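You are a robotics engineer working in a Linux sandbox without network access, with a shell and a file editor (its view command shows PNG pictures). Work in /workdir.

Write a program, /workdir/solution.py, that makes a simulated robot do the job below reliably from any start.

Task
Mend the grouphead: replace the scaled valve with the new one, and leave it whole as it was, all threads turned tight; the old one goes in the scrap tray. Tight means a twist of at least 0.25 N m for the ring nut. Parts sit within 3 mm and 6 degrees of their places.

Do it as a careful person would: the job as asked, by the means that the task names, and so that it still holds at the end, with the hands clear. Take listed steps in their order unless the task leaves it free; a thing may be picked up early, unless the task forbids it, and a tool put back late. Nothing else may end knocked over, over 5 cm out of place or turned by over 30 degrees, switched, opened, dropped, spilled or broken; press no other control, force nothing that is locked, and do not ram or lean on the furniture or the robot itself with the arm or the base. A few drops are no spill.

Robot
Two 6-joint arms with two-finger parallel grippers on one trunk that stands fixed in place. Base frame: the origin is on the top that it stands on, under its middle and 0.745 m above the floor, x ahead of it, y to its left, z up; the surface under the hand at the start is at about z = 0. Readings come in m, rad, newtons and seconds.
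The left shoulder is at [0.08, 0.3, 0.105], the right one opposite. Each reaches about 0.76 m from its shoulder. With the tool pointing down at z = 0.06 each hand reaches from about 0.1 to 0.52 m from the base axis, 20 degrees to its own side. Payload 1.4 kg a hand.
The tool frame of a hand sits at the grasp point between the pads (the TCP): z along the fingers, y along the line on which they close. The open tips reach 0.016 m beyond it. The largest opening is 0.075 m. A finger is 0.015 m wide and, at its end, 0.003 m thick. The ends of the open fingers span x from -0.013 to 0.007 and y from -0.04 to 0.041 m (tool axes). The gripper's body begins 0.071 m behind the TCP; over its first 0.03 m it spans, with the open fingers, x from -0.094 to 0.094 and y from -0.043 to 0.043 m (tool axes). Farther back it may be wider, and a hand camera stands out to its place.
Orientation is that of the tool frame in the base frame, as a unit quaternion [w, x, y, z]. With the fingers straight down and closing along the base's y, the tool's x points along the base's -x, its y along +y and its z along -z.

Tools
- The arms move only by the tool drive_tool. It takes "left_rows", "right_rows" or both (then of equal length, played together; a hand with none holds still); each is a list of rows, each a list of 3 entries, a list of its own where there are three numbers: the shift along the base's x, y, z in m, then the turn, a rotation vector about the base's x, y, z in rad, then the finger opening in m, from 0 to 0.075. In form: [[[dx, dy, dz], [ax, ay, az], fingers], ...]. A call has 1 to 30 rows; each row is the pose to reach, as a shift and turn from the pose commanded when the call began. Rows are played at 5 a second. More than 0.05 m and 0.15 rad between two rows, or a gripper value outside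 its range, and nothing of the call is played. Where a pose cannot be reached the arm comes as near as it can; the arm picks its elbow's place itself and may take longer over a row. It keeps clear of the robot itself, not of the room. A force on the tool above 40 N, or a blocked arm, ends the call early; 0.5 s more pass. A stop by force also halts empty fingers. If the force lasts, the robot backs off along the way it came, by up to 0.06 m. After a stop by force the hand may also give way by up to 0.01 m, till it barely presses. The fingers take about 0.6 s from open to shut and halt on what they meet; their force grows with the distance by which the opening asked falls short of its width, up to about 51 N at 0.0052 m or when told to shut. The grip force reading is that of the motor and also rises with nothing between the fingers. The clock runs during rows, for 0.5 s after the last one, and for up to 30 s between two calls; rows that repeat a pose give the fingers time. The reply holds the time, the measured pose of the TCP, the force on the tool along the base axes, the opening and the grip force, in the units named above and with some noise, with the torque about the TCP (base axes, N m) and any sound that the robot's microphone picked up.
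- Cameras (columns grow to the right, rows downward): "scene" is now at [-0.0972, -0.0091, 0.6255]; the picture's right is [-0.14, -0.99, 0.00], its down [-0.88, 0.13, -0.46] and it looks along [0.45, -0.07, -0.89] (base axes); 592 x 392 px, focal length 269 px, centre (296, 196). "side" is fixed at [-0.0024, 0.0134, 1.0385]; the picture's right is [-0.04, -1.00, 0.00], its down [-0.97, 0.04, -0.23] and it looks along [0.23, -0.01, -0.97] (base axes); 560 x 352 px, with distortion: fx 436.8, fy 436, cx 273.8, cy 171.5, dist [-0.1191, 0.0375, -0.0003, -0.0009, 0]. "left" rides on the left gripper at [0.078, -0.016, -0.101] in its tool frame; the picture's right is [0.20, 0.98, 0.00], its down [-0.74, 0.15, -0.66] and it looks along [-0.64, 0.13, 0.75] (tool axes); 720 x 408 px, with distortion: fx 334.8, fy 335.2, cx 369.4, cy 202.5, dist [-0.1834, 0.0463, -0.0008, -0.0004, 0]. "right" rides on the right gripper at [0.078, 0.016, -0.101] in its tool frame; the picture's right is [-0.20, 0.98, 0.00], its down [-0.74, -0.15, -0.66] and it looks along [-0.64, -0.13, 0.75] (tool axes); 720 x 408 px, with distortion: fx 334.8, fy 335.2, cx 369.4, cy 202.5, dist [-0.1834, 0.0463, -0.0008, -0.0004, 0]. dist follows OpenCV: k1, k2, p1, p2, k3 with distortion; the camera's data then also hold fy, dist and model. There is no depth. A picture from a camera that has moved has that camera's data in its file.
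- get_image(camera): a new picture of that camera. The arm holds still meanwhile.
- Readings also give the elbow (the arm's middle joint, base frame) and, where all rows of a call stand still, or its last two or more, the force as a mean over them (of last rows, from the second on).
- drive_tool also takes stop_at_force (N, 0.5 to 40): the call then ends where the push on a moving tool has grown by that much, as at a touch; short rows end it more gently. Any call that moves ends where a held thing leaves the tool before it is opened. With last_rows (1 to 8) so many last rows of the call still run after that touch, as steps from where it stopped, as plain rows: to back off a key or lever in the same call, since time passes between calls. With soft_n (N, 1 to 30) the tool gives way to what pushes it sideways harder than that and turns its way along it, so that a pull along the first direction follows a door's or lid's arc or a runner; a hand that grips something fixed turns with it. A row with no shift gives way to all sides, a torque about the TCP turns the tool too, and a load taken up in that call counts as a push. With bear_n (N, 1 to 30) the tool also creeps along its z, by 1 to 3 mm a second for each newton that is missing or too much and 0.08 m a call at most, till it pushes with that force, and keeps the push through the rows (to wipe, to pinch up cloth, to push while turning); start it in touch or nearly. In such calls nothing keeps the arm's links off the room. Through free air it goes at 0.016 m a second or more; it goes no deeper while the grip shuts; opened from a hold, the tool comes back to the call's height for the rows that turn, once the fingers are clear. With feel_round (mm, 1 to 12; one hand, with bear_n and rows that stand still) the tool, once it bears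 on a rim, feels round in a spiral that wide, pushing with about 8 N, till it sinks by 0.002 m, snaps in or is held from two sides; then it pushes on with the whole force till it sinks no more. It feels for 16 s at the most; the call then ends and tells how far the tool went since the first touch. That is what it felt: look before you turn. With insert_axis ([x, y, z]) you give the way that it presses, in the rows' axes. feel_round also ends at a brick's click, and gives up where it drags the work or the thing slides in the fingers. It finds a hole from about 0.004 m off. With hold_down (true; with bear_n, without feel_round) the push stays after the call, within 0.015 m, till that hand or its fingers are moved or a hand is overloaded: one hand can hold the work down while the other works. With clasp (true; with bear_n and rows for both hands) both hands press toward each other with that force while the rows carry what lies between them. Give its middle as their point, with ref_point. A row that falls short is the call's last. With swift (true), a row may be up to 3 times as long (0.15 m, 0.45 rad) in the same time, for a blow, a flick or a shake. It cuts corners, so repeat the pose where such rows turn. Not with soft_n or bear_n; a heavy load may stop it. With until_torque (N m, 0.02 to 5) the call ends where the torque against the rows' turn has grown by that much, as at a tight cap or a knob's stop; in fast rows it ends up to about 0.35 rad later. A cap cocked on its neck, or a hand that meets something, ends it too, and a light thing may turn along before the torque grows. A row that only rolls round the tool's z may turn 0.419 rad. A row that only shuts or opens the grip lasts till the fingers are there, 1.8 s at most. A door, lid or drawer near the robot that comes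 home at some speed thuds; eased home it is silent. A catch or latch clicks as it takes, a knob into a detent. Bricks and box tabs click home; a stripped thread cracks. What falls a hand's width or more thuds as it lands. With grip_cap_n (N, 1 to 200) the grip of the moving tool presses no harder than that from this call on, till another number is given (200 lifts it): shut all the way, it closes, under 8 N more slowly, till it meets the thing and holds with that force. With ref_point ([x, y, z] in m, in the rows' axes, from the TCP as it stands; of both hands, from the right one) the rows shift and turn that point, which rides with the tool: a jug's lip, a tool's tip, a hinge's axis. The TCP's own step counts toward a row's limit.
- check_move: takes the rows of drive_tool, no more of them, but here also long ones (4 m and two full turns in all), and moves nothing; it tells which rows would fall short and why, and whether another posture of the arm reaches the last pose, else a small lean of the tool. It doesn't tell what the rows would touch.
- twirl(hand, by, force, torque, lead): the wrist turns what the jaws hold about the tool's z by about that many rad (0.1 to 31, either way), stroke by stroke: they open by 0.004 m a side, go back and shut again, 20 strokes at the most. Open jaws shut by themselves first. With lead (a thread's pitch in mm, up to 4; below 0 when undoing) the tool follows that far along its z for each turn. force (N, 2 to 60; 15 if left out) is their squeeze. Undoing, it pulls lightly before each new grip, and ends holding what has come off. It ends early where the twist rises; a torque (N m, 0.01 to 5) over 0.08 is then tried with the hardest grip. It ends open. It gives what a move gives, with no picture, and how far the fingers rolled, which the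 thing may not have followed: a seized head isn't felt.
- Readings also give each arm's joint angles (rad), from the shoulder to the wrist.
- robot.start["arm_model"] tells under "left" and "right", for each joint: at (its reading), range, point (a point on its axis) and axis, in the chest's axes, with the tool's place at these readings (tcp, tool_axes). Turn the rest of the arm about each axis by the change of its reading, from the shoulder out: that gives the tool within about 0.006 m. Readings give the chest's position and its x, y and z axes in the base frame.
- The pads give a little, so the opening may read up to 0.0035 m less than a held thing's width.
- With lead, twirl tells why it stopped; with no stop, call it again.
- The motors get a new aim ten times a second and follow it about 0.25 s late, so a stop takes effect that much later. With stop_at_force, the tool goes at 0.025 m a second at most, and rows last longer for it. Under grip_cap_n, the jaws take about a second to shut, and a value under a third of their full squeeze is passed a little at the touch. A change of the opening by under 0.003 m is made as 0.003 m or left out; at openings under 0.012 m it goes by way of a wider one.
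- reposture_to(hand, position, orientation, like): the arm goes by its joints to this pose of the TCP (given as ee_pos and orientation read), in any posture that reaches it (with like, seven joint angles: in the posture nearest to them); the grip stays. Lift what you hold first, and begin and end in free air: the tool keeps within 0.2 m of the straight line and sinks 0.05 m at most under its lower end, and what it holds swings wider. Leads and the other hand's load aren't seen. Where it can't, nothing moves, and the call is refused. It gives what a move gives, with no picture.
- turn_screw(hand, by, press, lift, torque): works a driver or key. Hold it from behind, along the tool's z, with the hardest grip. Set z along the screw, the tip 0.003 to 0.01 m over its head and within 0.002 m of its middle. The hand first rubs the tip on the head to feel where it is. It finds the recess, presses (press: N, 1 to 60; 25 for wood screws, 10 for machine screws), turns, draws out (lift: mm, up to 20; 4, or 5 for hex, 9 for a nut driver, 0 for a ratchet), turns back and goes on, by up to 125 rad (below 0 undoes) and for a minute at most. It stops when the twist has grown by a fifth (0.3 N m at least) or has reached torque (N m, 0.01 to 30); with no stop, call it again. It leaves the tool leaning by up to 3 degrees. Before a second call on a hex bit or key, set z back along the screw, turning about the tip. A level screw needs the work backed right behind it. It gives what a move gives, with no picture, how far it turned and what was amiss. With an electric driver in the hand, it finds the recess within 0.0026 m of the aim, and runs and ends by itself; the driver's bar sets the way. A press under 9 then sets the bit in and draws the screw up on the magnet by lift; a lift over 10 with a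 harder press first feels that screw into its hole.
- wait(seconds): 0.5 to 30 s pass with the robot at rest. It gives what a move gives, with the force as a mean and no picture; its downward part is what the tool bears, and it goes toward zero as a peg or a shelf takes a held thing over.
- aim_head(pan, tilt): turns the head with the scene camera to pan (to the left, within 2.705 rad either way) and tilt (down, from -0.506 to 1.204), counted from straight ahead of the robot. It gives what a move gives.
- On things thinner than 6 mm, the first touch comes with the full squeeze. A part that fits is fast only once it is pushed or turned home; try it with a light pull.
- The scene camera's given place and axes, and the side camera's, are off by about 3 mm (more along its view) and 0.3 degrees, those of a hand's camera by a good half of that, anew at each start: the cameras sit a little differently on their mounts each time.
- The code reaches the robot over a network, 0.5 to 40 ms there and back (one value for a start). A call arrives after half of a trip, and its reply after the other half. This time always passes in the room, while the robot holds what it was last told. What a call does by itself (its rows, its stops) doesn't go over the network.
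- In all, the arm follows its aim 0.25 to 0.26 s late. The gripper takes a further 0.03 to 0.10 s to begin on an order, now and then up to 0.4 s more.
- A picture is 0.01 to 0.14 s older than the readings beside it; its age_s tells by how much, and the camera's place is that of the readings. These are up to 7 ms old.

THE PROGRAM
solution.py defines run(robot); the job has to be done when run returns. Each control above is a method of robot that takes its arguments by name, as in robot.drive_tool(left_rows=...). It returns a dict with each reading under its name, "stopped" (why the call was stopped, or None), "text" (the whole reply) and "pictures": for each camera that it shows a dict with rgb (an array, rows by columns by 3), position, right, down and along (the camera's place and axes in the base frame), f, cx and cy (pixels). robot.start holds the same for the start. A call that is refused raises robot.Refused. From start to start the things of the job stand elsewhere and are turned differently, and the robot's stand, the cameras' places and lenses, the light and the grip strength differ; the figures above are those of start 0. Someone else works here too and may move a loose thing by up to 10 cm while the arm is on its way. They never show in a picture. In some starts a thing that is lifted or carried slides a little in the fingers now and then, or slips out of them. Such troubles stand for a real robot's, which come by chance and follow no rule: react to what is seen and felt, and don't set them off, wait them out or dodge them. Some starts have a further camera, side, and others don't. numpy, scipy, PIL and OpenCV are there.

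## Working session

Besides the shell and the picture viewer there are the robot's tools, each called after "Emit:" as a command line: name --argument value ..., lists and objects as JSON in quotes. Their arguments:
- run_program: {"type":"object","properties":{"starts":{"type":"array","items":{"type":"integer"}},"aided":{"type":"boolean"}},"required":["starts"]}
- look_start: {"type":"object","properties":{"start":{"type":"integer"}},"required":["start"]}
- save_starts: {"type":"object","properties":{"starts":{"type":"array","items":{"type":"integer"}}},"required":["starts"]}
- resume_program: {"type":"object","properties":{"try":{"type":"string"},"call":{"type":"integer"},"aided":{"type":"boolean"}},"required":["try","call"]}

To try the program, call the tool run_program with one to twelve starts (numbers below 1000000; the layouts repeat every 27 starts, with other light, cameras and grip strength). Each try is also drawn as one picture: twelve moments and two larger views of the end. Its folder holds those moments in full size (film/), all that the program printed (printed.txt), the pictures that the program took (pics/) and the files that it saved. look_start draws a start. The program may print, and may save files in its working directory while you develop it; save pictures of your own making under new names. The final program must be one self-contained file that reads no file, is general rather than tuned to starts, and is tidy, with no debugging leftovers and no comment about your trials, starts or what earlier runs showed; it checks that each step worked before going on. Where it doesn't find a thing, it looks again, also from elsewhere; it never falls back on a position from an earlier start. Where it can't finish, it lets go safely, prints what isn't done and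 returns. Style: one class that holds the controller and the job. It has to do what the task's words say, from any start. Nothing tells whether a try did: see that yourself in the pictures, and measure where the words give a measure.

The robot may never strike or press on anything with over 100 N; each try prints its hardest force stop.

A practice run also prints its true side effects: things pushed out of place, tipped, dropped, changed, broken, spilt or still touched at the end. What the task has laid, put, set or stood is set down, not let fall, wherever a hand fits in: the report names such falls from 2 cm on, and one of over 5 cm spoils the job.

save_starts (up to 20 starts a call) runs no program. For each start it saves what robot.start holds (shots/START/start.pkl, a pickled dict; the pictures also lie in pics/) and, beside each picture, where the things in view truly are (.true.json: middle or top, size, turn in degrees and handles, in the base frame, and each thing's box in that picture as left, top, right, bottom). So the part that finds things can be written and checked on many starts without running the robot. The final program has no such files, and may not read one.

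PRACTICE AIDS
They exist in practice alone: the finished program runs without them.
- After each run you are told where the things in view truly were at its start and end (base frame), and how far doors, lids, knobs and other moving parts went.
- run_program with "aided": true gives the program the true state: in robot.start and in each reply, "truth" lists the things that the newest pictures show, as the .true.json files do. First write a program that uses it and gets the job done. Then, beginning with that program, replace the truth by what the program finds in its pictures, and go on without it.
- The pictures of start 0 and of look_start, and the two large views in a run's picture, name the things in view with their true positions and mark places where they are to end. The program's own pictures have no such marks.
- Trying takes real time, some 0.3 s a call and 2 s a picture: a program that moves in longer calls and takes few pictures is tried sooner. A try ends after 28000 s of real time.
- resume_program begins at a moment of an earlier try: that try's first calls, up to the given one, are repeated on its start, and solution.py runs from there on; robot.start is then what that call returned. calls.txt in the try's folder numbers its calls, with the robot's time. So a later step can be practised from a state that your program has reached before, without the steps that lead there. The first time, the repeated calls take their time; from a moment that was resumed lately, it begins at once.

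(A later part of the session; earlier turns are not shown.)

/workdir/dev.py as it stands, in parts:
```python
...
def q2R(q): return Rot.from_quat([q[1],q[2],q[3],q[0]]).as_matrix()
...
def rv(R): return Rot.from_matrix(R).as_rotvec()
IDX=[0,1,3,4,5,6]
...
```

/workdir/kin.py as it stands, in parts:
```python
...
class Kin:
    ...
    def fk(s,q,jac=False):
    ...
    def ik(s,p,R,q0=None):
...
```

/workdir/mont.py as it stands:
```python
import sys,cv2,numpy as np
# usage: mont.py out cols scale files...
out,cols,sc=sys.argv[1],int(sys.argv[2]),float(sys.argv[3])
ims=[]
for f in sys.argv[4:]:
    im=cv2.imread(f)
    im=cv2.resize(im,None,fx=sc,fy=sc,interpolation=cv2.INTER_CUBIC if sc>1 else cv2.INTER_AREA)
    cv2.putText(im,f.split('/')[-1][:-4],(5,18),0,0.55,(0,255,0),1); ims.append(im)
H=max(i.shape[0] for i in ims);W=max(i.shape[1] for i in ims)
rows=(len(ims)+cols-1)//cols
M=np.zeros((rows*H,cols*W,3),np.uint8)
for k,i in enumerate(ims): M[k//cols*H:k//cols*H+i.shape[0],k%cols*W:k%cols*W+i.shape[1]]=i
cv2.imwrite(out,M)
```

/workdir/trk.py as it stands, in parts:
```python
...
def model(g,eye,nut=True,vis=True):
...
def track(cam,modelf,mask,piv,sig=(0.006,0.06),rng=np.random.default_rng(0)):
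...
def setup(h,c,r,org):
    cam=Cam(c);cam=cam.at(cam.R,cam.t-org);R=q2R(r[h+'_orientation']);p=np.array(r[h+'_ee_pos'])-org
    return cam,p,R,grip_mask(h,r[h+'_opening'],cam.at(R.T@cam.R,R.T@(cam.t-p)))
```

Emit:
resume_program --try "runs/009_start0" --call 173 --aided true

```text
start 0: the program ran to its end; ended at 283 s after 68 calls; force stops 0; side effects: group old valve is still touched; picture: runs/010_start0/film.png
truly, at the start (base frame, m): new valve middle [0.301, -0.079, 0.043], turned -7.0 degrees; valve cover middle [0.3, 0.125, 0.108], turned -90.0 degrees; ring nut middle [0.3, 0.125, 0.096], turned -90.0 degrees; scrap tray top [0.23, -0.04, 0.016], turned 90.0 degrees; grouphead leaflet middle [0.532, 0.165, 0.133], turned -90.0 degrees; spare grouphead middle [0.278, 0.125, 0.055], turned -90.0 degrees; white parts board middle [0.285, 0.125, 0.014], turned -90.0 degrees; scrap tray middle [0.23, -0.04, 0.023], turned -90.0 degrees
truly, at the end (base frame, m): new valve middle [0.301, -0.079, 0.043], turned -7.0 degrees; valve spring middle [0.345, 0.243, 0.032], turned -65.0 degrees; valve cover middle [0.206, 0.244, 0.035], turned -74.0 degrees; ring nut middle [0.265, 0.266, 0.022], turned -48.0 degrees; scaled valve middle [0.338, 0.175, 0.131], turned -91.0 degrees; scrap tray top [0.23, -0.04, 0.016], turned 90.0 degrees; scrap tray middle [0.23, -0.04, 0.023], turned -90.0 degrees; spare grouphead middle [0.277, 0.125, 0.055], turned -90.0 degrees; white parts board middle [0.285, 0.125, 0.014], turned -90.0 degrees; grouphead leaflet middle [0.532, 0.165, 0.133], turned -90.0 degrees
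0.017, 0.016, 0.038] -65.0 44 [0.011, 0.053]
      valve cover [0.206, 0.244, 0.035] [0.035, 0.035, 0.046] -74.0 0 [0.012, 0.058]
      ring nut [0.265, 0.266, 0.022] [0.048, 0.048, 0.019] -48.0 0 [0.012, 0.031]
      scaled valve [0.3, 0.125, 0.091] [0.022, 0.022, 0.062] -90.0 0 [0.06, 0.122]
 left t 277.3 p [0.3002 0.1303 0.1415] err [-0.7  1.3  1.1] rot [ 0.  -0.3  0.6] F [-1.9, 1.8, -2.6] T [-0.07, -0.07, 0.01] op 0.0078 34.9 q [0.614, 0.272, 0.0, 1.454, 1.433, 1.569, 0.0] None
  fix left true [ -0.4   0.5 141.1] z axis [ 0.3 -0.2] corr [-1.1 -5.  -0.4] [-0.7 -1.1 -0.6] 123 sd [0.21 0.1  0.1 ]
      new valve [0.301, -0.079, 0.043] [0.022, 0.022, 0.062] -7.0 0 [0.012, 0.074]
      valve spring [0.345, 0.243, 0.032] [0.017, 0.016, 0.038] -65.0 44 [0.011, 0.053]
      valve cover [0.206, 0.244, 0.035] [0.035, 0.035, 0.046] -74.0 0 [0.012, 0.058]
      ring nut [0.265, 0.266, 0.022] [0.048, 0.048, 0.019] -48.0 0 [0.012, 0.031]
      scaled valve [0.301, 0.125, 0.117] [0.022, 0.022, 0.062] -90.0 0 [0.086, 0.148]
  fix right true [ -55.3 -156.1  111.5] z axis [17.6 24.2] corr [ 3.8 -9.1 -6.7] [-3.6 -1.2  1.1] 140 sd [0.18 0.13 0.13]
!! None ['left hand out of reach, approached as far as the arm can: row 6 (row 6: joint 4 at its end (1 is at the shoulder); short by 0.005 m and 0.0 rad)']
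 left t 279.6 p [0.2996 0.1309 0.1634] err [0. 0. 0.] rot [0. 0. 0.] F [-0.1, 0.2, -0.7] T [-0.06, 0.03, 0.0] op 0.0078 34.5 q [0.614, 0.276, 0.0, 1.36, 1.518, 1.571, 0.0] None
  fix left true [ -1.3   1.4 163.1] z axis [ 0.3 -0.3] corr [-1.4 -4.7 -0.3] [-0.8 -0.9 -0.5] 139 sd [0.22 0.11 0.09]
      new valve [0.301, -0.079, 0.043] [0.022, 0.022, 0.062] -7.0 0 [0.012, 0.074]
      valve spring [0.345, 0.243, 0.032] [0.017, 0.016, 0.038] -65.0 44 [0.011, 0.053]
      valve cover [0.206, 0.244, 0.035] [0.035, 0.035, 0.046] -74.0 0 [0.012, 0.058]
      ring nut [0.265, 0.266, 0.022] [0.048, 0.048, 0.019] -48.0 0 [0.012, 0.031]
      scaled valve [0.3, 0.126, 0.139] [0.022, 0.022, 0.062] -90.0 0 [0.108, 0.17]
  fix right true [ -55.4 -156.   111.5] z axis [17.7 24.2] corr [ 3.7 -9.  -6.7] [-3.6 -1.2  1.1] 139 sd [0.18 0.13 0.13]
  fix left true [ 17.7  19.2 159.5] z axis [-0. -0.] corr [-1.1 -4.5 -0.1] [-0.7 -1.1 -0.6] 121 sd [0.22 0.11 0.11]
  fix left true [ 37.1  50.9 154.7] z axis [ 0.2 -0.1] corr [-1.1 -3.9  0.1] [-0.7 -1.1 -0.5] 122 sd [0.19 0.14 0.15]
  fix right true [ -55.5 -156.   111.5] z axis [17.8 24.2] corr [ 3.7 -9.  -6.7] [-3.6 -1.2  1.1] 135 sd [0.19 0.13 0.13]
```

```bash
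cd /workdir; R=$(ls -d runs/*|tail -1); echo $R; grep -v 'new valve\|ring nut\|fix right' $R/printed.txt | sed -E 's/ q \[.*//; s/ corr .*//' | cut -c1-150 | awk '!s[$0]++'; F=$(ls $R/pics/*.png | tail -n 27); python3 mont.py tmp/a.png 3 0.85 $(echo "$F" | sed -n '3p;4p;5p;6p;8p;11p;12p;14p;15p;16p;17p;18p'); python3 mont.py tmp/b.png 3 0.85 $(echo "$F" | tail -9)
```

```text
runs/010_start0
  fix left true [  1.2  -4.6 166.9] z axis [1.5 0.3]
  fix left true [-90.5 116.8 122. ] z axis [-0.4  1.1]
  fix left true [-91.2 116.6  64.9] z axis [0.9 0.7]
 left t 227.9 p [0.2071 0.2435 0.0523] err [-2.2  6.9 10.4] rot [ 0.7 -0.8  1. ] F [0.8, 0.9, 7.3] T [-0.07, 0.04, 0.02] op 0.0254 21.9
  fix left true [-92.2 117.1  52.6] z axis [0.7 0.7]
      valve spring [0.3, 0.125, 0.098] [0.017, 0.016, 0.038] -90.0 0 [0.079, 0.117]
      valve cover [0.206, 0.243, 0.035] [0.035, 0.035, 0.046] -74.0 1 [0.012, 0.059]
      scaled valve [0.3, 0.125, 0.091] [0.022, 0.022, 0.062] -90.0 0 [0.06, 0.122]
  fix left true [-92.  116.9  87.5] z axis [0.5 0.7]
  fix left true [ -0.6  -2.4 149.5] z axis [-0.1  0. ]
  fix left true [ -0.1  -0.4 115.9] z axis [-0.1 -0.2]
 left t 244.2 p [0.2998 0.1313 0.1146] err [-4.6  4.7 -0.6] rot [0.5 0.6 0.7] F [0.4, -0.5, 0.2] T [-0.02, 0.02, -0.03] op 0.0164 13.1
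  fix left true [ -1.1   2.3 114.1] z axis [-0.1  0.2]
      valve spring [0.301, 0.126, 0.098] [0.017, 0.016, 0.038] -89.0 0 [0.079, 0.117]
      valve cover [0.206, 0.244, 0.035] [0.035, 0.035, 0.046] -74.0 0 [0.012, 0.058]
 left t 246.3 p [0.2993 0.1323 0.1368] err [-1.6  3.3 -3.7] rot [0.2 0.2 0.5] F [0.1, 0.6, -1.8] T [-0.04, -0.01, -0.04] op 0.0164 13.5
  fix left true [ -1.4   2.7 136.1] z axis [0.  0.1]
      valve spring [0.301, 0.126, 0.12] [0.017, 0.016, 0.038] -89.0 0 [0.101, 0.139]
      scaled valve [0.3, 0.125, 0.091] [0.022, 0.022, 0.062] -91.0 0 [0.06, 0.122]
!! None ['left hand out of reach, approached as far as the arm can: row 6 (row 6: joint 4 at its end (1 is at the shoulder); short by 0.004 m and 0.0 
 left t 248.7 p [0.299  0.1327 0.1637] err [0. 0. 0.] rot [0. 0. 0.] F [-0.3, 1.3, -1.5] T [-0.06, -0.01, -0.01] op 0.0164 13.1
  fix left true [ -1.3   3.5 163.1] z axis [ 0.5 -0.2]
      valve spring [0.301, 0.127, 0.147] [0.017, 0.016, 0.038] -89.0 1 [0.128, 0.167]
  fix left true [ 50.1 122.4  89.3] z axis [-0.3  0.4]
  fix left true [ 49.6 120.1  68. ] z axis [0.8 1. ]
      valve spring [0.352, 0.246, 0.054] [0.017, 0.016, 0.038] -78.0 0 [0.035, 0.073]
  fix left true [ 49.  122.8  58.4] z axis [-0.1 -0.4]
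      valve spring [0.351, 0.246, 0.043] [0.017, 0.016, 0.038] -79.0 1 [0.024, 0.062]
 left t 258.3 p [0.3484 0.2504 0.058 ] err [-1.1  2.  10.8] rot [ 0.4 -0.7  0.6] F [-2.2, -0.6, 3.9] T [0.07, -0.12, 0.04] op 0.0164 11.0
  fix left true [ 49.1 122.7  58.5] z axis [-0.  -0.3]
      valve spring [0.345, 0.243, 0.032] [0.017, 0.016, 0.038] -65.0 43 [0.011, 0.053]
  fix left true [ 29.3 125.2  86.3] z axis [-1.3 -0.6]
  fix left true [ -2.4  -3.8 149.5] z axis [0.2 0.4]
  fix left true [ -0.5  -0.  114.9] z axis [0.2 0.3]
 left t 275.1 p [0.2999 0.1301 0.1154] err [-1.9  1.9  1.3] rot [0.7 0.  0.3] F [-0.4, -0.5, 0.3] T [0.06, -0.01, -0.01] op 0.0078 33.4
  fix left true [ -1.    1.1 115. ] z axis [0.2 0. ]
      valve spring [0.345, 0.243, 0.032] [0.017, 0.016, 0.038] -65.0 44 [0.011, 0.053]
 left t 277.3 p [0.3002 0.1303 0.1415] err [-0.7  1.3  1.1] rot [ 0.  -0.3  0.6] F [-1.9, 1.8, -2.6] T [-0.07, -0.07, 0.01] op 0.0078 34.9
  fix left true [ -0.4   0.5 141.1] z axis [ 0.3 -0.2]
      scaled valve [0.301, 0.125, 0.117] [0.022, 0.022, 0.062] -90.0 0 [0.086, 0.148]
!! None ['left hand out of reach, approached as far as the arm can: row 6 (row 6: joint 4 at its end (1 is at the shoulder); short by 0.005 m and 0.0 
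 left t 279.6 p [0.2996 0.1309 0.1634] err [0. 0. 0.] rot [0. 0. 0.] F [-0.1, 0.2, -0.7] T [-0.06, 0.03, 0.0] op 0.0078 34.5
  fix left true [ -1.3   1.4 163.1] z axis [ 0.3 -0.3]
      scaled valve [0.3, 0.126, 0.139] [0.022, 0.022, 0.062] -90.0 0 [0.108, 0.17]
  fix left true [ 17.7  19.2 159.5] z axis [-0. -0.]
  fix left true [ 37.1  50.9 154.7] z axis [ 0.2 -0.1]
```

View /workdir/tmp/a.png

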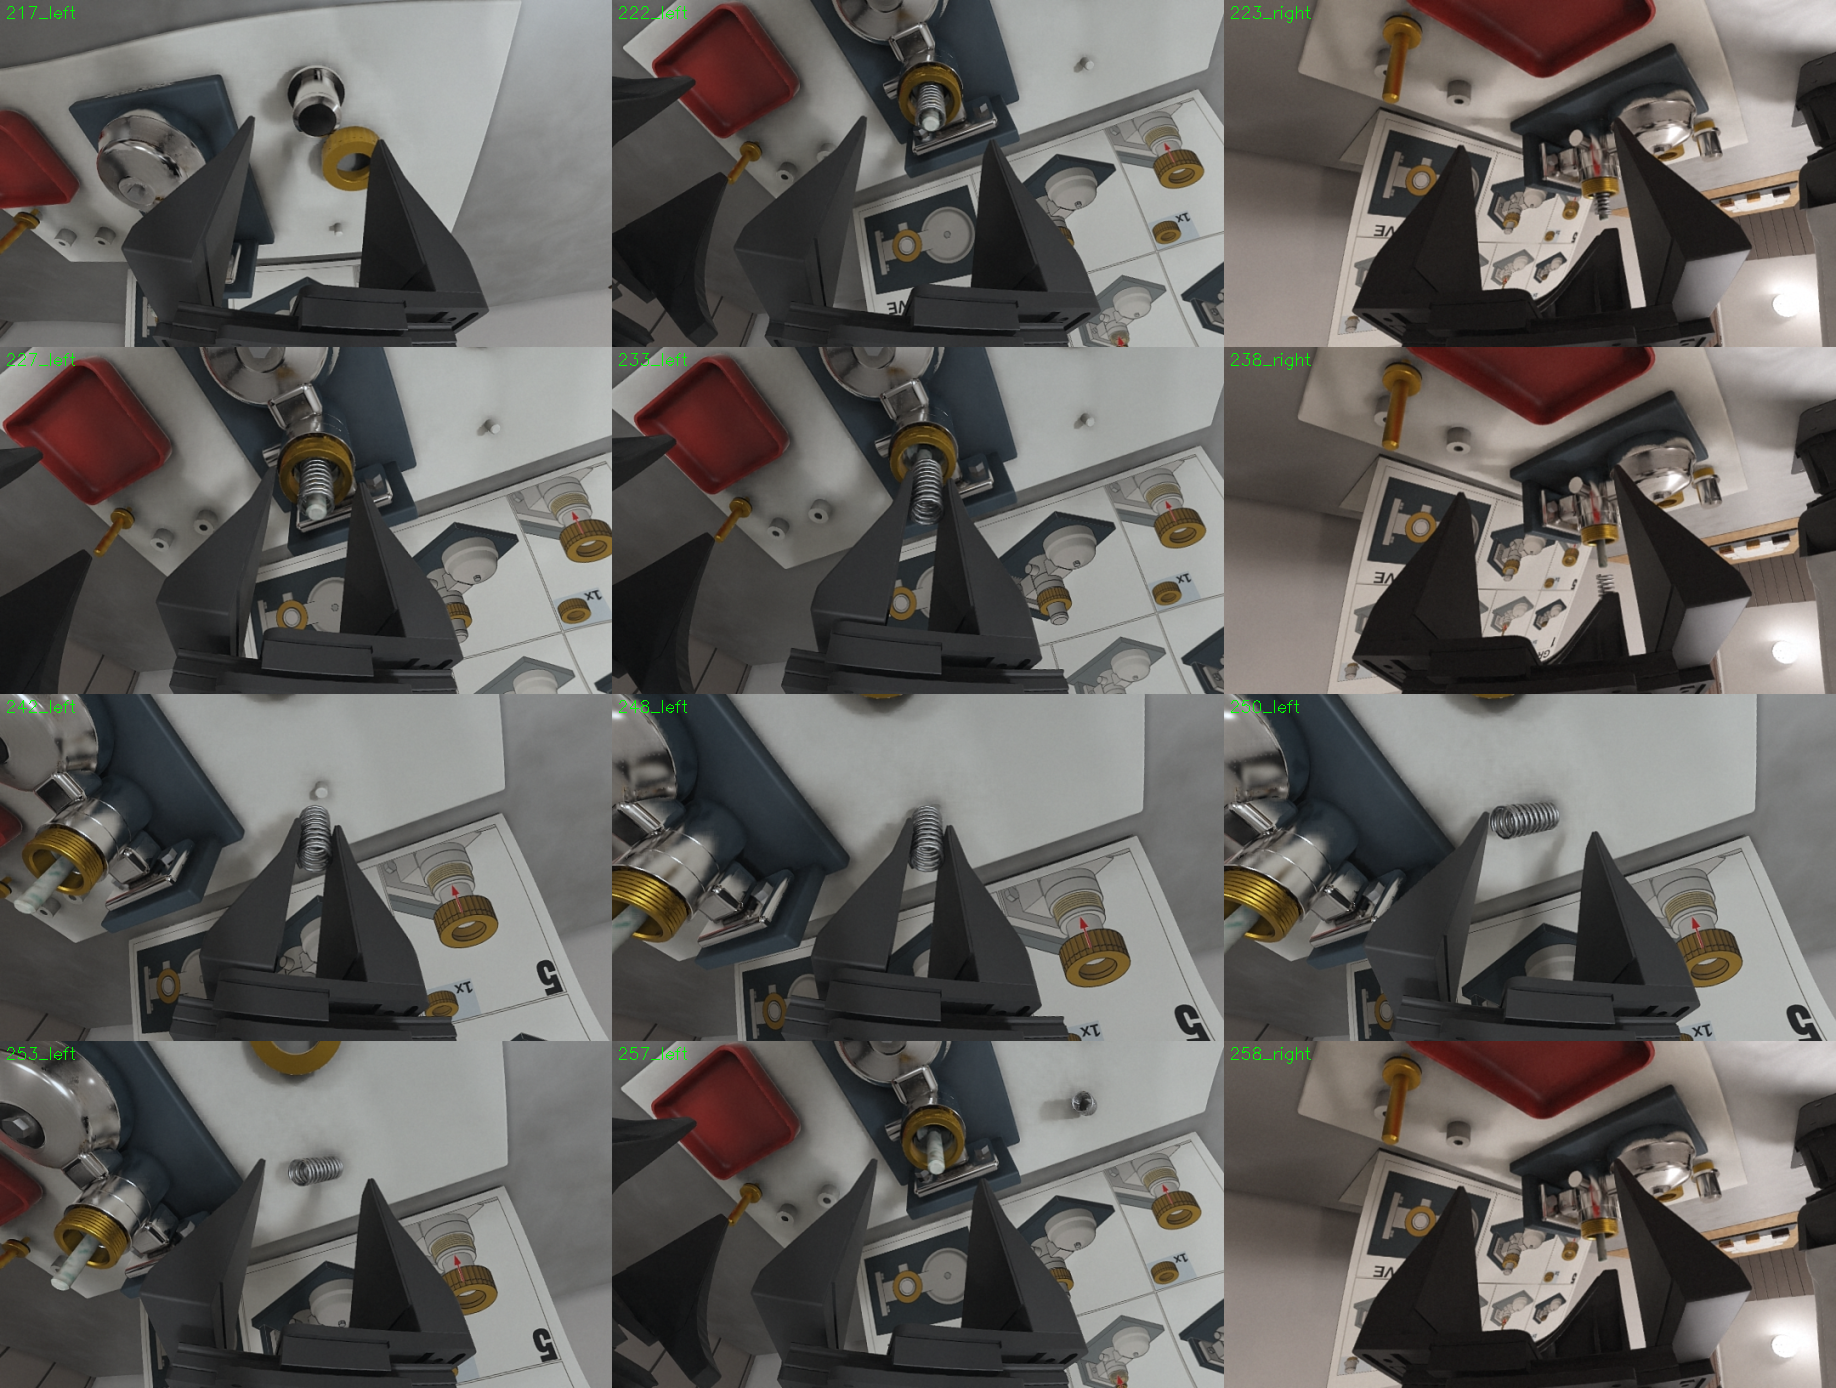

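View /workdir/tmp/b.png

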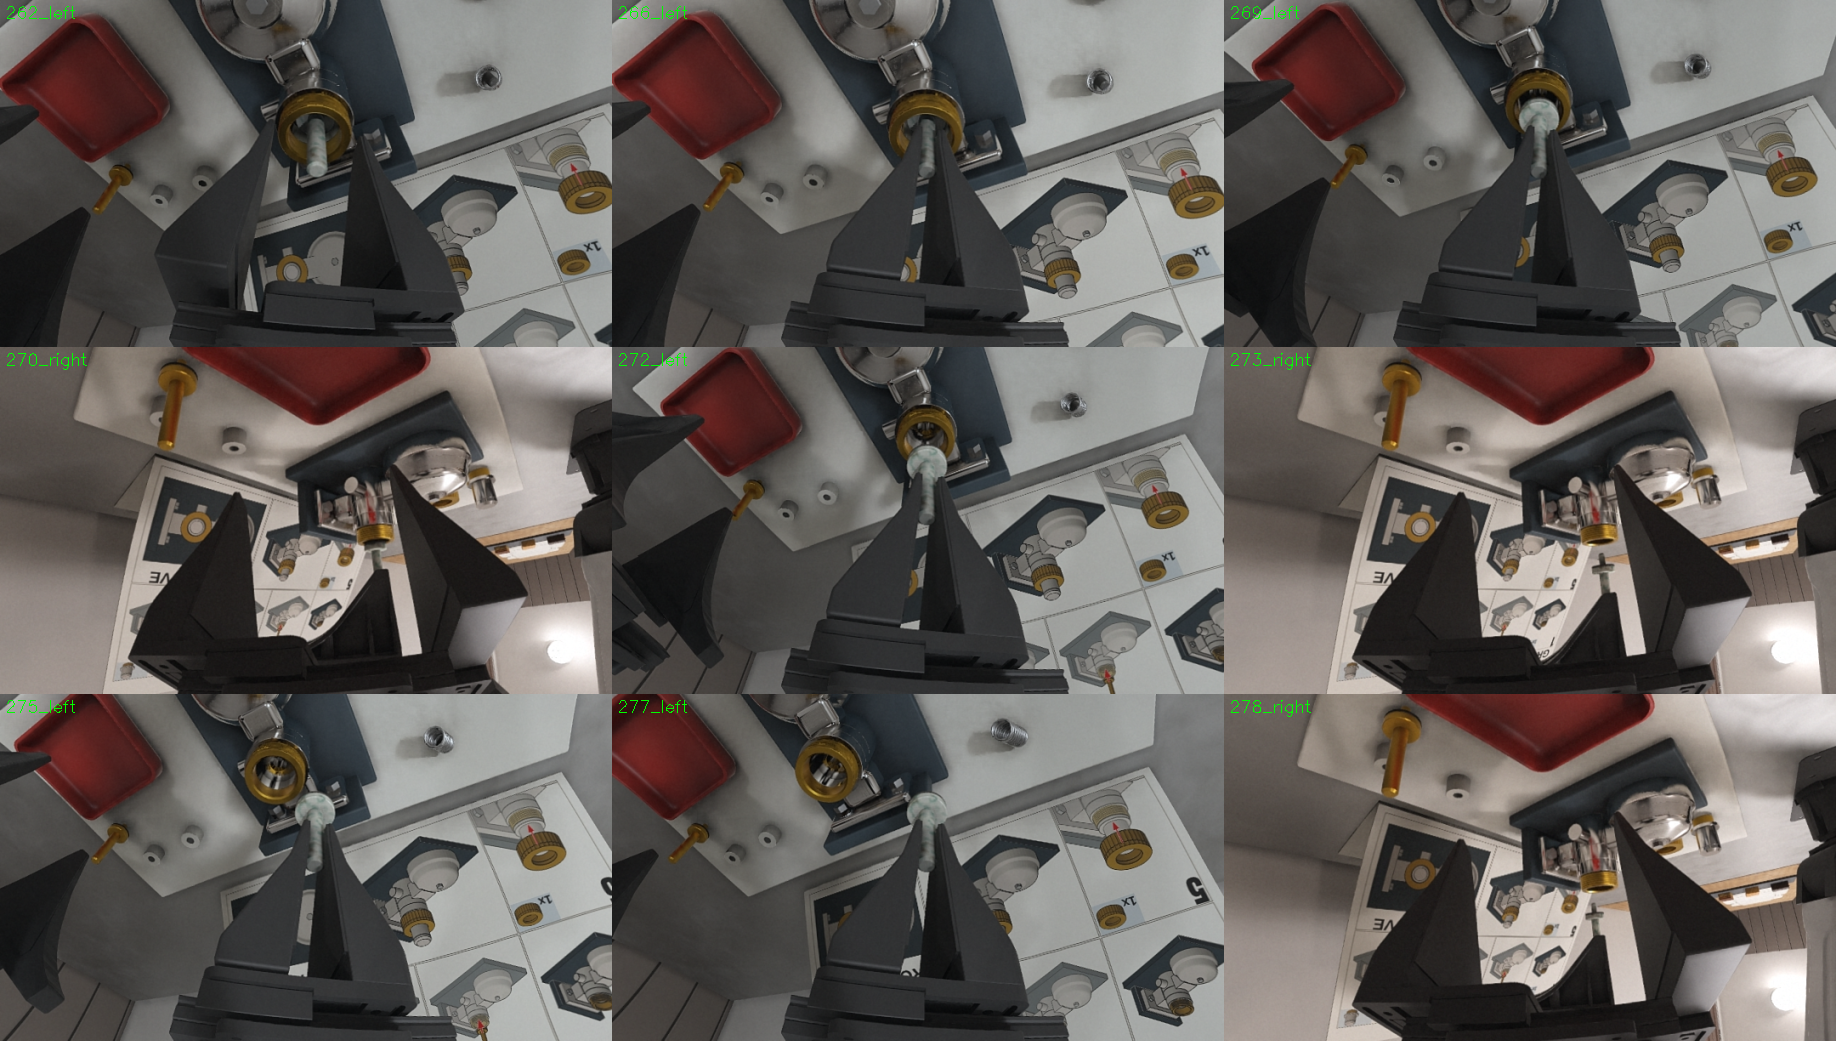

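```bash
cd /workdir; cat > an1.py <<'EOF'
from dev import *
np.set_printoptions(precision=1,suppress=True,linewidth=200)
for run in('004','005'):
    log=pickle.load(open(f'runs/{run}_start0/log.pkl','rb'));st=log[0][2]
    for h in('left','right'):
        K=Kin(st,h);p=np.array(st[h+'_ee_pos']);R=q2R(st[h+'_orientation']);q=K.at.copy();rows=[]
        for n,k,r in log[1:]:
            if n=='drive_tool' and h+'_rows' in k:
                rw=k[h+'_rows'];us=[K.ik(p+np.array(a[0]),Rot.from_rotvec(a[1]).as_matrix()@R,q)[0] for a in rw[-4:]]
                p=p+rw[-1][0];R=Rot.from_rotvec(rw[-1][1]).as_matrix()@R
                qn,_=K.ik(np.array(r[h+'_ee_pos']),q2R(r[h+'_orientation']),us[-1])
                if np.abs(qn-q).max()>0.03: rows.append(np.r_[qn-q,us[-1]-qn])
                q=qn
        A=np.array(rows)*1000
        if run=='004':
            for j in range(6):
                m=np.abs(A[:,j])>8;o=np.argsort(A[m,j]);print(h,j,' '.join('%d:%.0f'%(a,b) for a,b in zip(A[m,j][o],A[m,6+j][o])))
EOF
python3 an1.py
cat > an2.py <<'EOF'
from dev2 import *
import glob
st=pickle.load(open('shots/0/start.pkl','rb'))
data={'left':[],'right':[]}
for run,org,nut in(('004',[0.3,0.125,0],True),('005',[0.3,0.125,0],True),('010',[0.2995,0.1248,0],False),('009',[0.2995,0.1248,0],False)):
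    org=np.array(org);prev={}
    log=pickle.load(open(f'runs/{run}_start0/log.pkl','rb'));dirs={h:np.zeros(6) for h in data}
    for n,k,r in log:
        if 'left_ee_pos' in r:
            for h in data:
                q=np.array(r[h+'_joint angles'])[IDX]
                if h in prev: dirs[h]=np.where(np.abs(q-prev[h])>0.006,np.sign(q-prev[h]),dirs[h])
                prev[h]=q
            last=r
        if n!='get_image' or k['camera'] not in data: continue
        h=k['camera'];cam,p,R,mask=setup(h,r['pictures'][h],last,org)
        c2,info=track(cam,lambda e:[m for m in model(g0,e,nut) if m[0]!='peg'],mask,p)
        dR=c2.R@cam.R.T;pt=c2.t+dR@(p-cam.t)
        if info['w'].sum()>70 and np.sqrt(np.diag(info['cov']))[:3].max()<0.0005:
            if data[h] and np.abs(data[h][-1][0]-prev[h]).max()<0.004: continue
            data[h].append((prev[h],np.r_[pt-p,rv(dR)],dirs[h].copy(),np.array(last[h+'_ft_force']),R))
pickle.dump(data,open('tmp/err.pkl','wb'))
EOF
python3 an2.py
cat > an3.py <<'EOF'
from dev2 import *
np.set_printoptions(precision=2,suppress=True,linewidth=200)
st=pickle.load(open('shots/0/start.pkl','rb'));data=pickle.load(open('tmp/err.pkl','rb'))
for h in data:
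    K=Kin(st,h);print(h,len(data[h]))
    for mode in('q','qm','qmb','qmg','qmgb','qmgbs'):
        A=[];b=[]
        for q,e,s,F,R in data[h]:
            p,R,J,P=K.fk(q,True);cols=[J];pri=[0.05]*6
            if 'm' in mode: cols.append(np.block([[R,np.zeros((3,3))],[np.zeros((3,3)),R]]));pri+=[0.002]*3+[0.003]*3
            if 'b' in mode: cols.append(np.vstack([np.eye(3),np.zeros((3,3))]));pri+=[0.003]*3
            if 'g' in mode:
                cols.append((J*(-J[2]))[:,1:5]);pri+=[0.05]*4
            if 's' in mode: cols.append(J*s);pri+=[0.01]*6
            W=np.r_[[1/0.0004]*3,[1/0.002]*3];A.append(np.hstack(cols)*W[:,None]);b.append(e*W)
        A=np.vstack(A);b=np.concatenate(b);x=np.linalg.solve(A.T@A+np.diag(np.array(pri)**-2.),A.T@b)
        r=((b-A@x).reshape(-1,6)/W);print(mode,'rms mm',r[:,:3].std(0)*1000,'deg',np.degrees(r[:,3:].std(0)),'x',x*1000)
EOF
python3 an3.py
```

```text
left 0 -285:-4 -226:-7 -175:-5 -93:-7 -32:-5 -22:-6 19:4 32:5 68:7 153:3 589:3 608:9
left 1 -563:-9 -337:-12 -89:-12 -76:-7 -66:-7 -55:-10 -17:-10 20:8 64:11 90:11 165:4 266:8
left 2 -487:-13 -255:-7 -78:-7 -42:-15 -9:-7 26:6 29:10 51:10 78:10 91:3 298:-0 347:10 458:7
left 3 -382:-13 -315:-4 -18:-3 -14:-11 -14:-8 9:12 41:8 78:18 289:8 392:11
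left 4 -35:-12 51:12
left 5 -2519:-8 -1379:-9 -644:-5 -13:8 10:5 343:7 409:9 595:4 658:17 1011:9 2526:6
right 0 -177:-7 -97:-1 -96:-0 -81:-4 -46:-1 -29:-0 48:8 50:3 163:7 380:7 529:3 555:11
right 1 -444:-17 -409:-8 -303:-18 -200:-17 -76:-15 -35:-13 -23:-9 8:12 81:14 107:6 172:14 184:12 190:19
right 2 -536:-10 -341:-11 -246:-18 -119:-20 -29:-12 52:1 58:2 59:2 95:9 115:15 213:18 223:15 449:15 682:8
right 3 -777:-10 -282:-8 -233:-16 -132:-7 -95:-9 -43:-2 -40:-0 -18:-2 -17:-7 -9:-5 56:5 540:6 610:11
right 4 -11:-6 13:10
right 5 -1314:-5 -686:-11 -258:-4 -10:-1 12:0 157:7 235:12 356:10 699:11 786:9
left 39
q rms mm [0.66 0.8  0.95] deg [0.21 0.2  0.16] x [ 12.4  -14.92  13.52 -20.33  -0.11   4.96]
qm rms mm [0.69 0.76 0.84] deg [0.21 0.18 0.16] x [ 14.59 -11.81  14.94 -22.27   3.47   7.12   0.28   0.09  -1.13   4.22  -3.04  -0.03]
qmb rms mm [0.55 0.49 0.33] deg [0.17 0.18 0.16] x [  5.82   1.08  -4.56 -18.38   3.68  -1.56  -0.44  -0.12  -3.13   4.18  -0.72   0.02  -5.42   0.17  -3.11]
qmg rms mm [0.55 0.77 0.46] deg [0.19 0.15 0.16] x [ 14.2  -25.91  25.47 -15.99   3.77   6.75  -0.06  -0.11  -0.68   4.49  -2.53  -0.01  50.51 -51.88 108.37 -54.33]
qmgb rms mm [0.52 0.45 0.33] deg [0.16 0.12 0.16] x [  6.42  -6.11  -1.41 -16.49   3.77  -0.96  -0.31  -0.21   0.74   4.25   0.45   0.02  -4.87   0.13   0.94  20.67  -1.78  78.99  -9.92]
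qmgbs rms mm [0.44 0.37 0.25] deg [0.16 0.1  0.09] x [  3.17  -6.07  -3.63 -14.98   2.71  -3.92  -0.33  -0.13   0.41   3.23   1.83   0.03  -5.46  -0.39  -0.02  19.33  -3.07  80.24  36.68  -2.21  -0.47  -0.76  -1.3   -0.77  -0.76]
right 11
q rms mm [0.79 1.67 1.33] deg [0.22 0.21 0.25] x [  1.12  17.89 -11.16  32.82  37.51 -38.45]
qm rms mm [0.65 1.32 1.33] deg [0.21 0.18 0.24] x [  4.21  26.49 -16.25  25.21  42.4  -35.47   2.96  -0.12  -2.01  -4.58   3.85  -0.11]
qmb rms mm [0.53 0.43 0.43] deg [0.22 0.15 0.24] x [  9.05  13.3  -24.44  49.    42.22 -30.91   2.83   0.45  -4.63  -3.03   1.78  -0.16   4.76   2.48  -8.28]
qmg rms mm [0.54 1.04 0.45] deg [0.23 0.12 0.24] x [  3.52  29.15 -49.36  39.04  42.46 -36.08   2.76   0.14   0.93  -4.67   1.61  -0.14 -10.47  79.85   3.9   -8.36]
qmgb rms mm [0.5  0.41 0.39] deg [0.18 0.12 0.24] x [  8.19   4.39 -27.74  50.02  41.65 -31.7    2.48   0.52  -1.7   -2.64   1.33  -0.16   4.41   2.26  -5.95  20.78  14.67  41.41 -16.76]
qmgbs rms mm [0.46 0.42 0.35] deg [0.16 0.12 0.22] x [  8.31   4.75 -30.    47.93  41.   -31.84   1.83   0.45  -1.52  -2.03   1.27  -0.16   4.08   1.86  -5.62  18.69  29.93  34.72 -10.93  -1.37   0.11  -0.73  -1.09  -0.05  -1.19]
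```

```bash
cd /workdir; ls; ls runs; cat kin.py; cat dev.py
```

```text
__pycache__
an1.py
an2.py
an3.py
ba.py
crop.py
dev.py
dev2.py
grid.py
kin.py
mont.py
pics
runs
shots
solution.py
start0
t1.py
tmp
trk.py
vis.py
003_start0
004_start0
005_start0
006_start0
007_start0
008_start0
009_start0
010_start0
import numpy as np,pickle
from scipy.spatial.transform import Rotation as Rot
class Kin:
    def __init__(s,start,h):
        m=start['arm_model'][h]; idx=[0,1,3,4,5,6]
        s.at=np.array(m['at'])[idx]; s.rng=np.array(m['range'])[idx]
        s.pt=np.array(m['point'])[idx]+start['chest position']; s.ax=np.array(m['axis'])[idx]
        s.ax/=np.linalg.norm(s.ax,axis=1)[:,None]
        s.tcp=np.array(m['tcp'])+start['chest position']; s.R=Rot.from_matrix(np.array(m['tool_axes']).T).as_matrix()
    def fk(s,q,jac=False):
        R=np.eye(3);t=np.zeros(3);P=[];A=[]
        for i in range(6):
            P.append(R@s.pt[i]+t);A.append(R@s.ax[i])
            Ri=Rot.from_rotvec(s.ax[i]*(q[i]-s.at[i])).as_matrix()
            t=t+R@(s.pt[i]-Ri@s.pt[i]);R=R@Ri
        p=R@s.tcp+t
        if jac:
            P=np.array(P);A=np.array(A)
            return p,R@s.R,np.vstack([np.cross(A,p-P).T,A.T]),P
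        return p,R@s.R
    def ik(s,p,R,q0=None):
        q=s.at.copy() if q0 is None else np.array(q0,float)
        for _ in range(60):
            pp,RR,J,_=s.fk(q,True)
            e=np.r_[p-pp,Rot.from_matrix(R@RR.T).as_rotvec()]
            if np.abs(e).max()<1e-6: break
            dq=np.linalg.solve(J.T@J+1e-5*np.eye(6),J.T@e)
            q+=dq*min(1,0.4/np.abs(dq).max())
        return q,np.abs(e).max()
    def margin(s,q): return np.minimum(q-s.rng[:,0],s.rng[:,1]-q)
import numpy as np, pickle, os
from scipy.spatial.transform import Rotation as Rot
from kin import Kin
def q2R(q): return Rot.from_quat([q[1],q[2],q[3],q[0]]).as_matrix()
DOWN=np.diag([-1.,1,-1])
def Rz(a): return Rot.from_rotvec([0,0,a]).as_matrix()
def Ry(a): return Rot.from_rotvec([0,a,0]).as_matrix()
def Rx(a): return Rot.from_rotvec([a,0,0]).as_matrix()
def rv(R): return Rot.from_matrix(R).as_rotvec()
IDX=[0,1,3,4,5,6]
def lean_R(h,p,lean,roll=0.,side=0.):
    sh=np.array([0.06,0.3 if h=='left' else -0.3]); az=np.arctan2(p[1]-sh[1],p[0]-sh[0])
    return Rz(az)@Ry(-lean)@Rx(side)@Rz(roll)@DOWN
class Dev:
    def __init__(s,robot):
        s.r=robot; s.last=robot.start; s.log=[('start',{},robot.start)]
        st=robot.start if 'arm_model' in robot.start else pickle.load(open('/workdir/shots/0/start.pkl','rb'))
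        s.kin={h:Kin(st,h) for h in('left','right')}
        s.cmd={h:[np.array(s.last[h+'_ee_pos']),q2R(s.last[h+'_orientation'])] for h in('left','right')}
        s.op={h:s.last[h+'_opening'] for h in('left','right')}
    def call(s,name,**k):
        r=getattr(s.r,name)(**k); 
        if 'left_ee_pos' in r: s.last=r
        s.log.append((name,k,r)); return r
    def pic(s,c): return s.call('get_image',camera=c)['pictures'][c]
    def pose(s,h): return np.array(s.last[h+'_ee_pos']),q2R(s.last[h+'_orientation'])
    def q(s,h): return np.array(s.last[h+'_joint angles'])[IDX]
    def sync(s,h): s.cmd[h]=list(s.pose(h))
    def ok(s,h,p,R):
        q,e=s.kin[h].ik(np.array(p),R,s.q(h)); return e<1e-4 and s.kin[h].margin(q).min()>0.015
    def play(s,h,poses,hold=1,**k):
        poses=poses+[poses[-1]]*hold
        for i in range(0,len(poses),30):
            p0,R0=s.cmd[h]; ch=poses[i:i+30]
            r=s.call('drive_tool',**{h+'_rows':[[list(p-p0),list(rv(R@R0.T)),min(s.op[h],0.075)] for p,R in ch]},**k)
            s.cmd[h]=list(ch[-1])
            if r['stopped'] or 'out of reach' in r['text']:
                print('!!',r['stopped'],[l for l in r['text'].split('\n') if 'reach' in l]); s.sync(h); break
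        return r
    def move(s,h,p=None,R=None,op=None,step=0.03,hold=1,**k):
        p0,R0=s.cmd[h]
        p=p0 if p is None else np.array(p,float); R=R0 if R is None else R
        if op is not None: s.op[h]=op
        d=p-p0; w=rv(R@R0.T)
        n=max(1,int(np.ceil(max(np.linalg.norm(d)/step,np.linalg.norm(w)/0.13))))
        return s.play(h,[(p0+d*i/n,Rot.from_rotvec(w*i/n).as_matrix()@R0) for i in range(1,n+1)],hold,**k)
    def jmove(s,h,p,R,op=None,hold=1,**k):
        K=s.kin[h]
        if op is not None: s.op[h]=op
        q0,_=K.ik(*s.cmd[h],s.q(h)); q1,e=K.ik(np.array(p,float),R,q0)
        if e>1e-4 or K.margin(q1).min()<0.015:
            print('unreachable',h,p,np.round(q1,2)); return None
        n=1
        while True:
            P=[K.fk(q0+(q1-q0)*i/n) for i in range(n+1)]
            if all(np.linalg.norm(a[0]-b[0])<0.03 and np.linalg.norm(rv(a[1]@b[1].T))<0.13 for a,b in zip(P,P[1:])): break
            n+=1
        return s.play(h,P[1:],hold,**k)
    def show(s,h,tag=''):
        p,R=s.pose(h);L=s.last
        print(tag,h,'t',L['clock'],'p',p,'err',np.round((p-s.cmd[h][0])*1000,1),'rot',np.round(np.degrees(Rot.from_matrix(R@s.cmd[h][1].T).as_rotvec()),1),'F',L[h+'_ft_force'],'T',L[h+'_ft_torque'],'op',L[h+'_opening'],L[h+'_gripper_force'],'q',L[h+'_joint angles'],L['stopped'])
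    def extra(s):
        print('   ',[l for l in s.last['text'].split('\n') if not l.startswith(('left_','right_','chest','head','clock'))])
    def save(s,name='log.pkl'):
        pickle.dump(s.log,open(name,'wb'))
```

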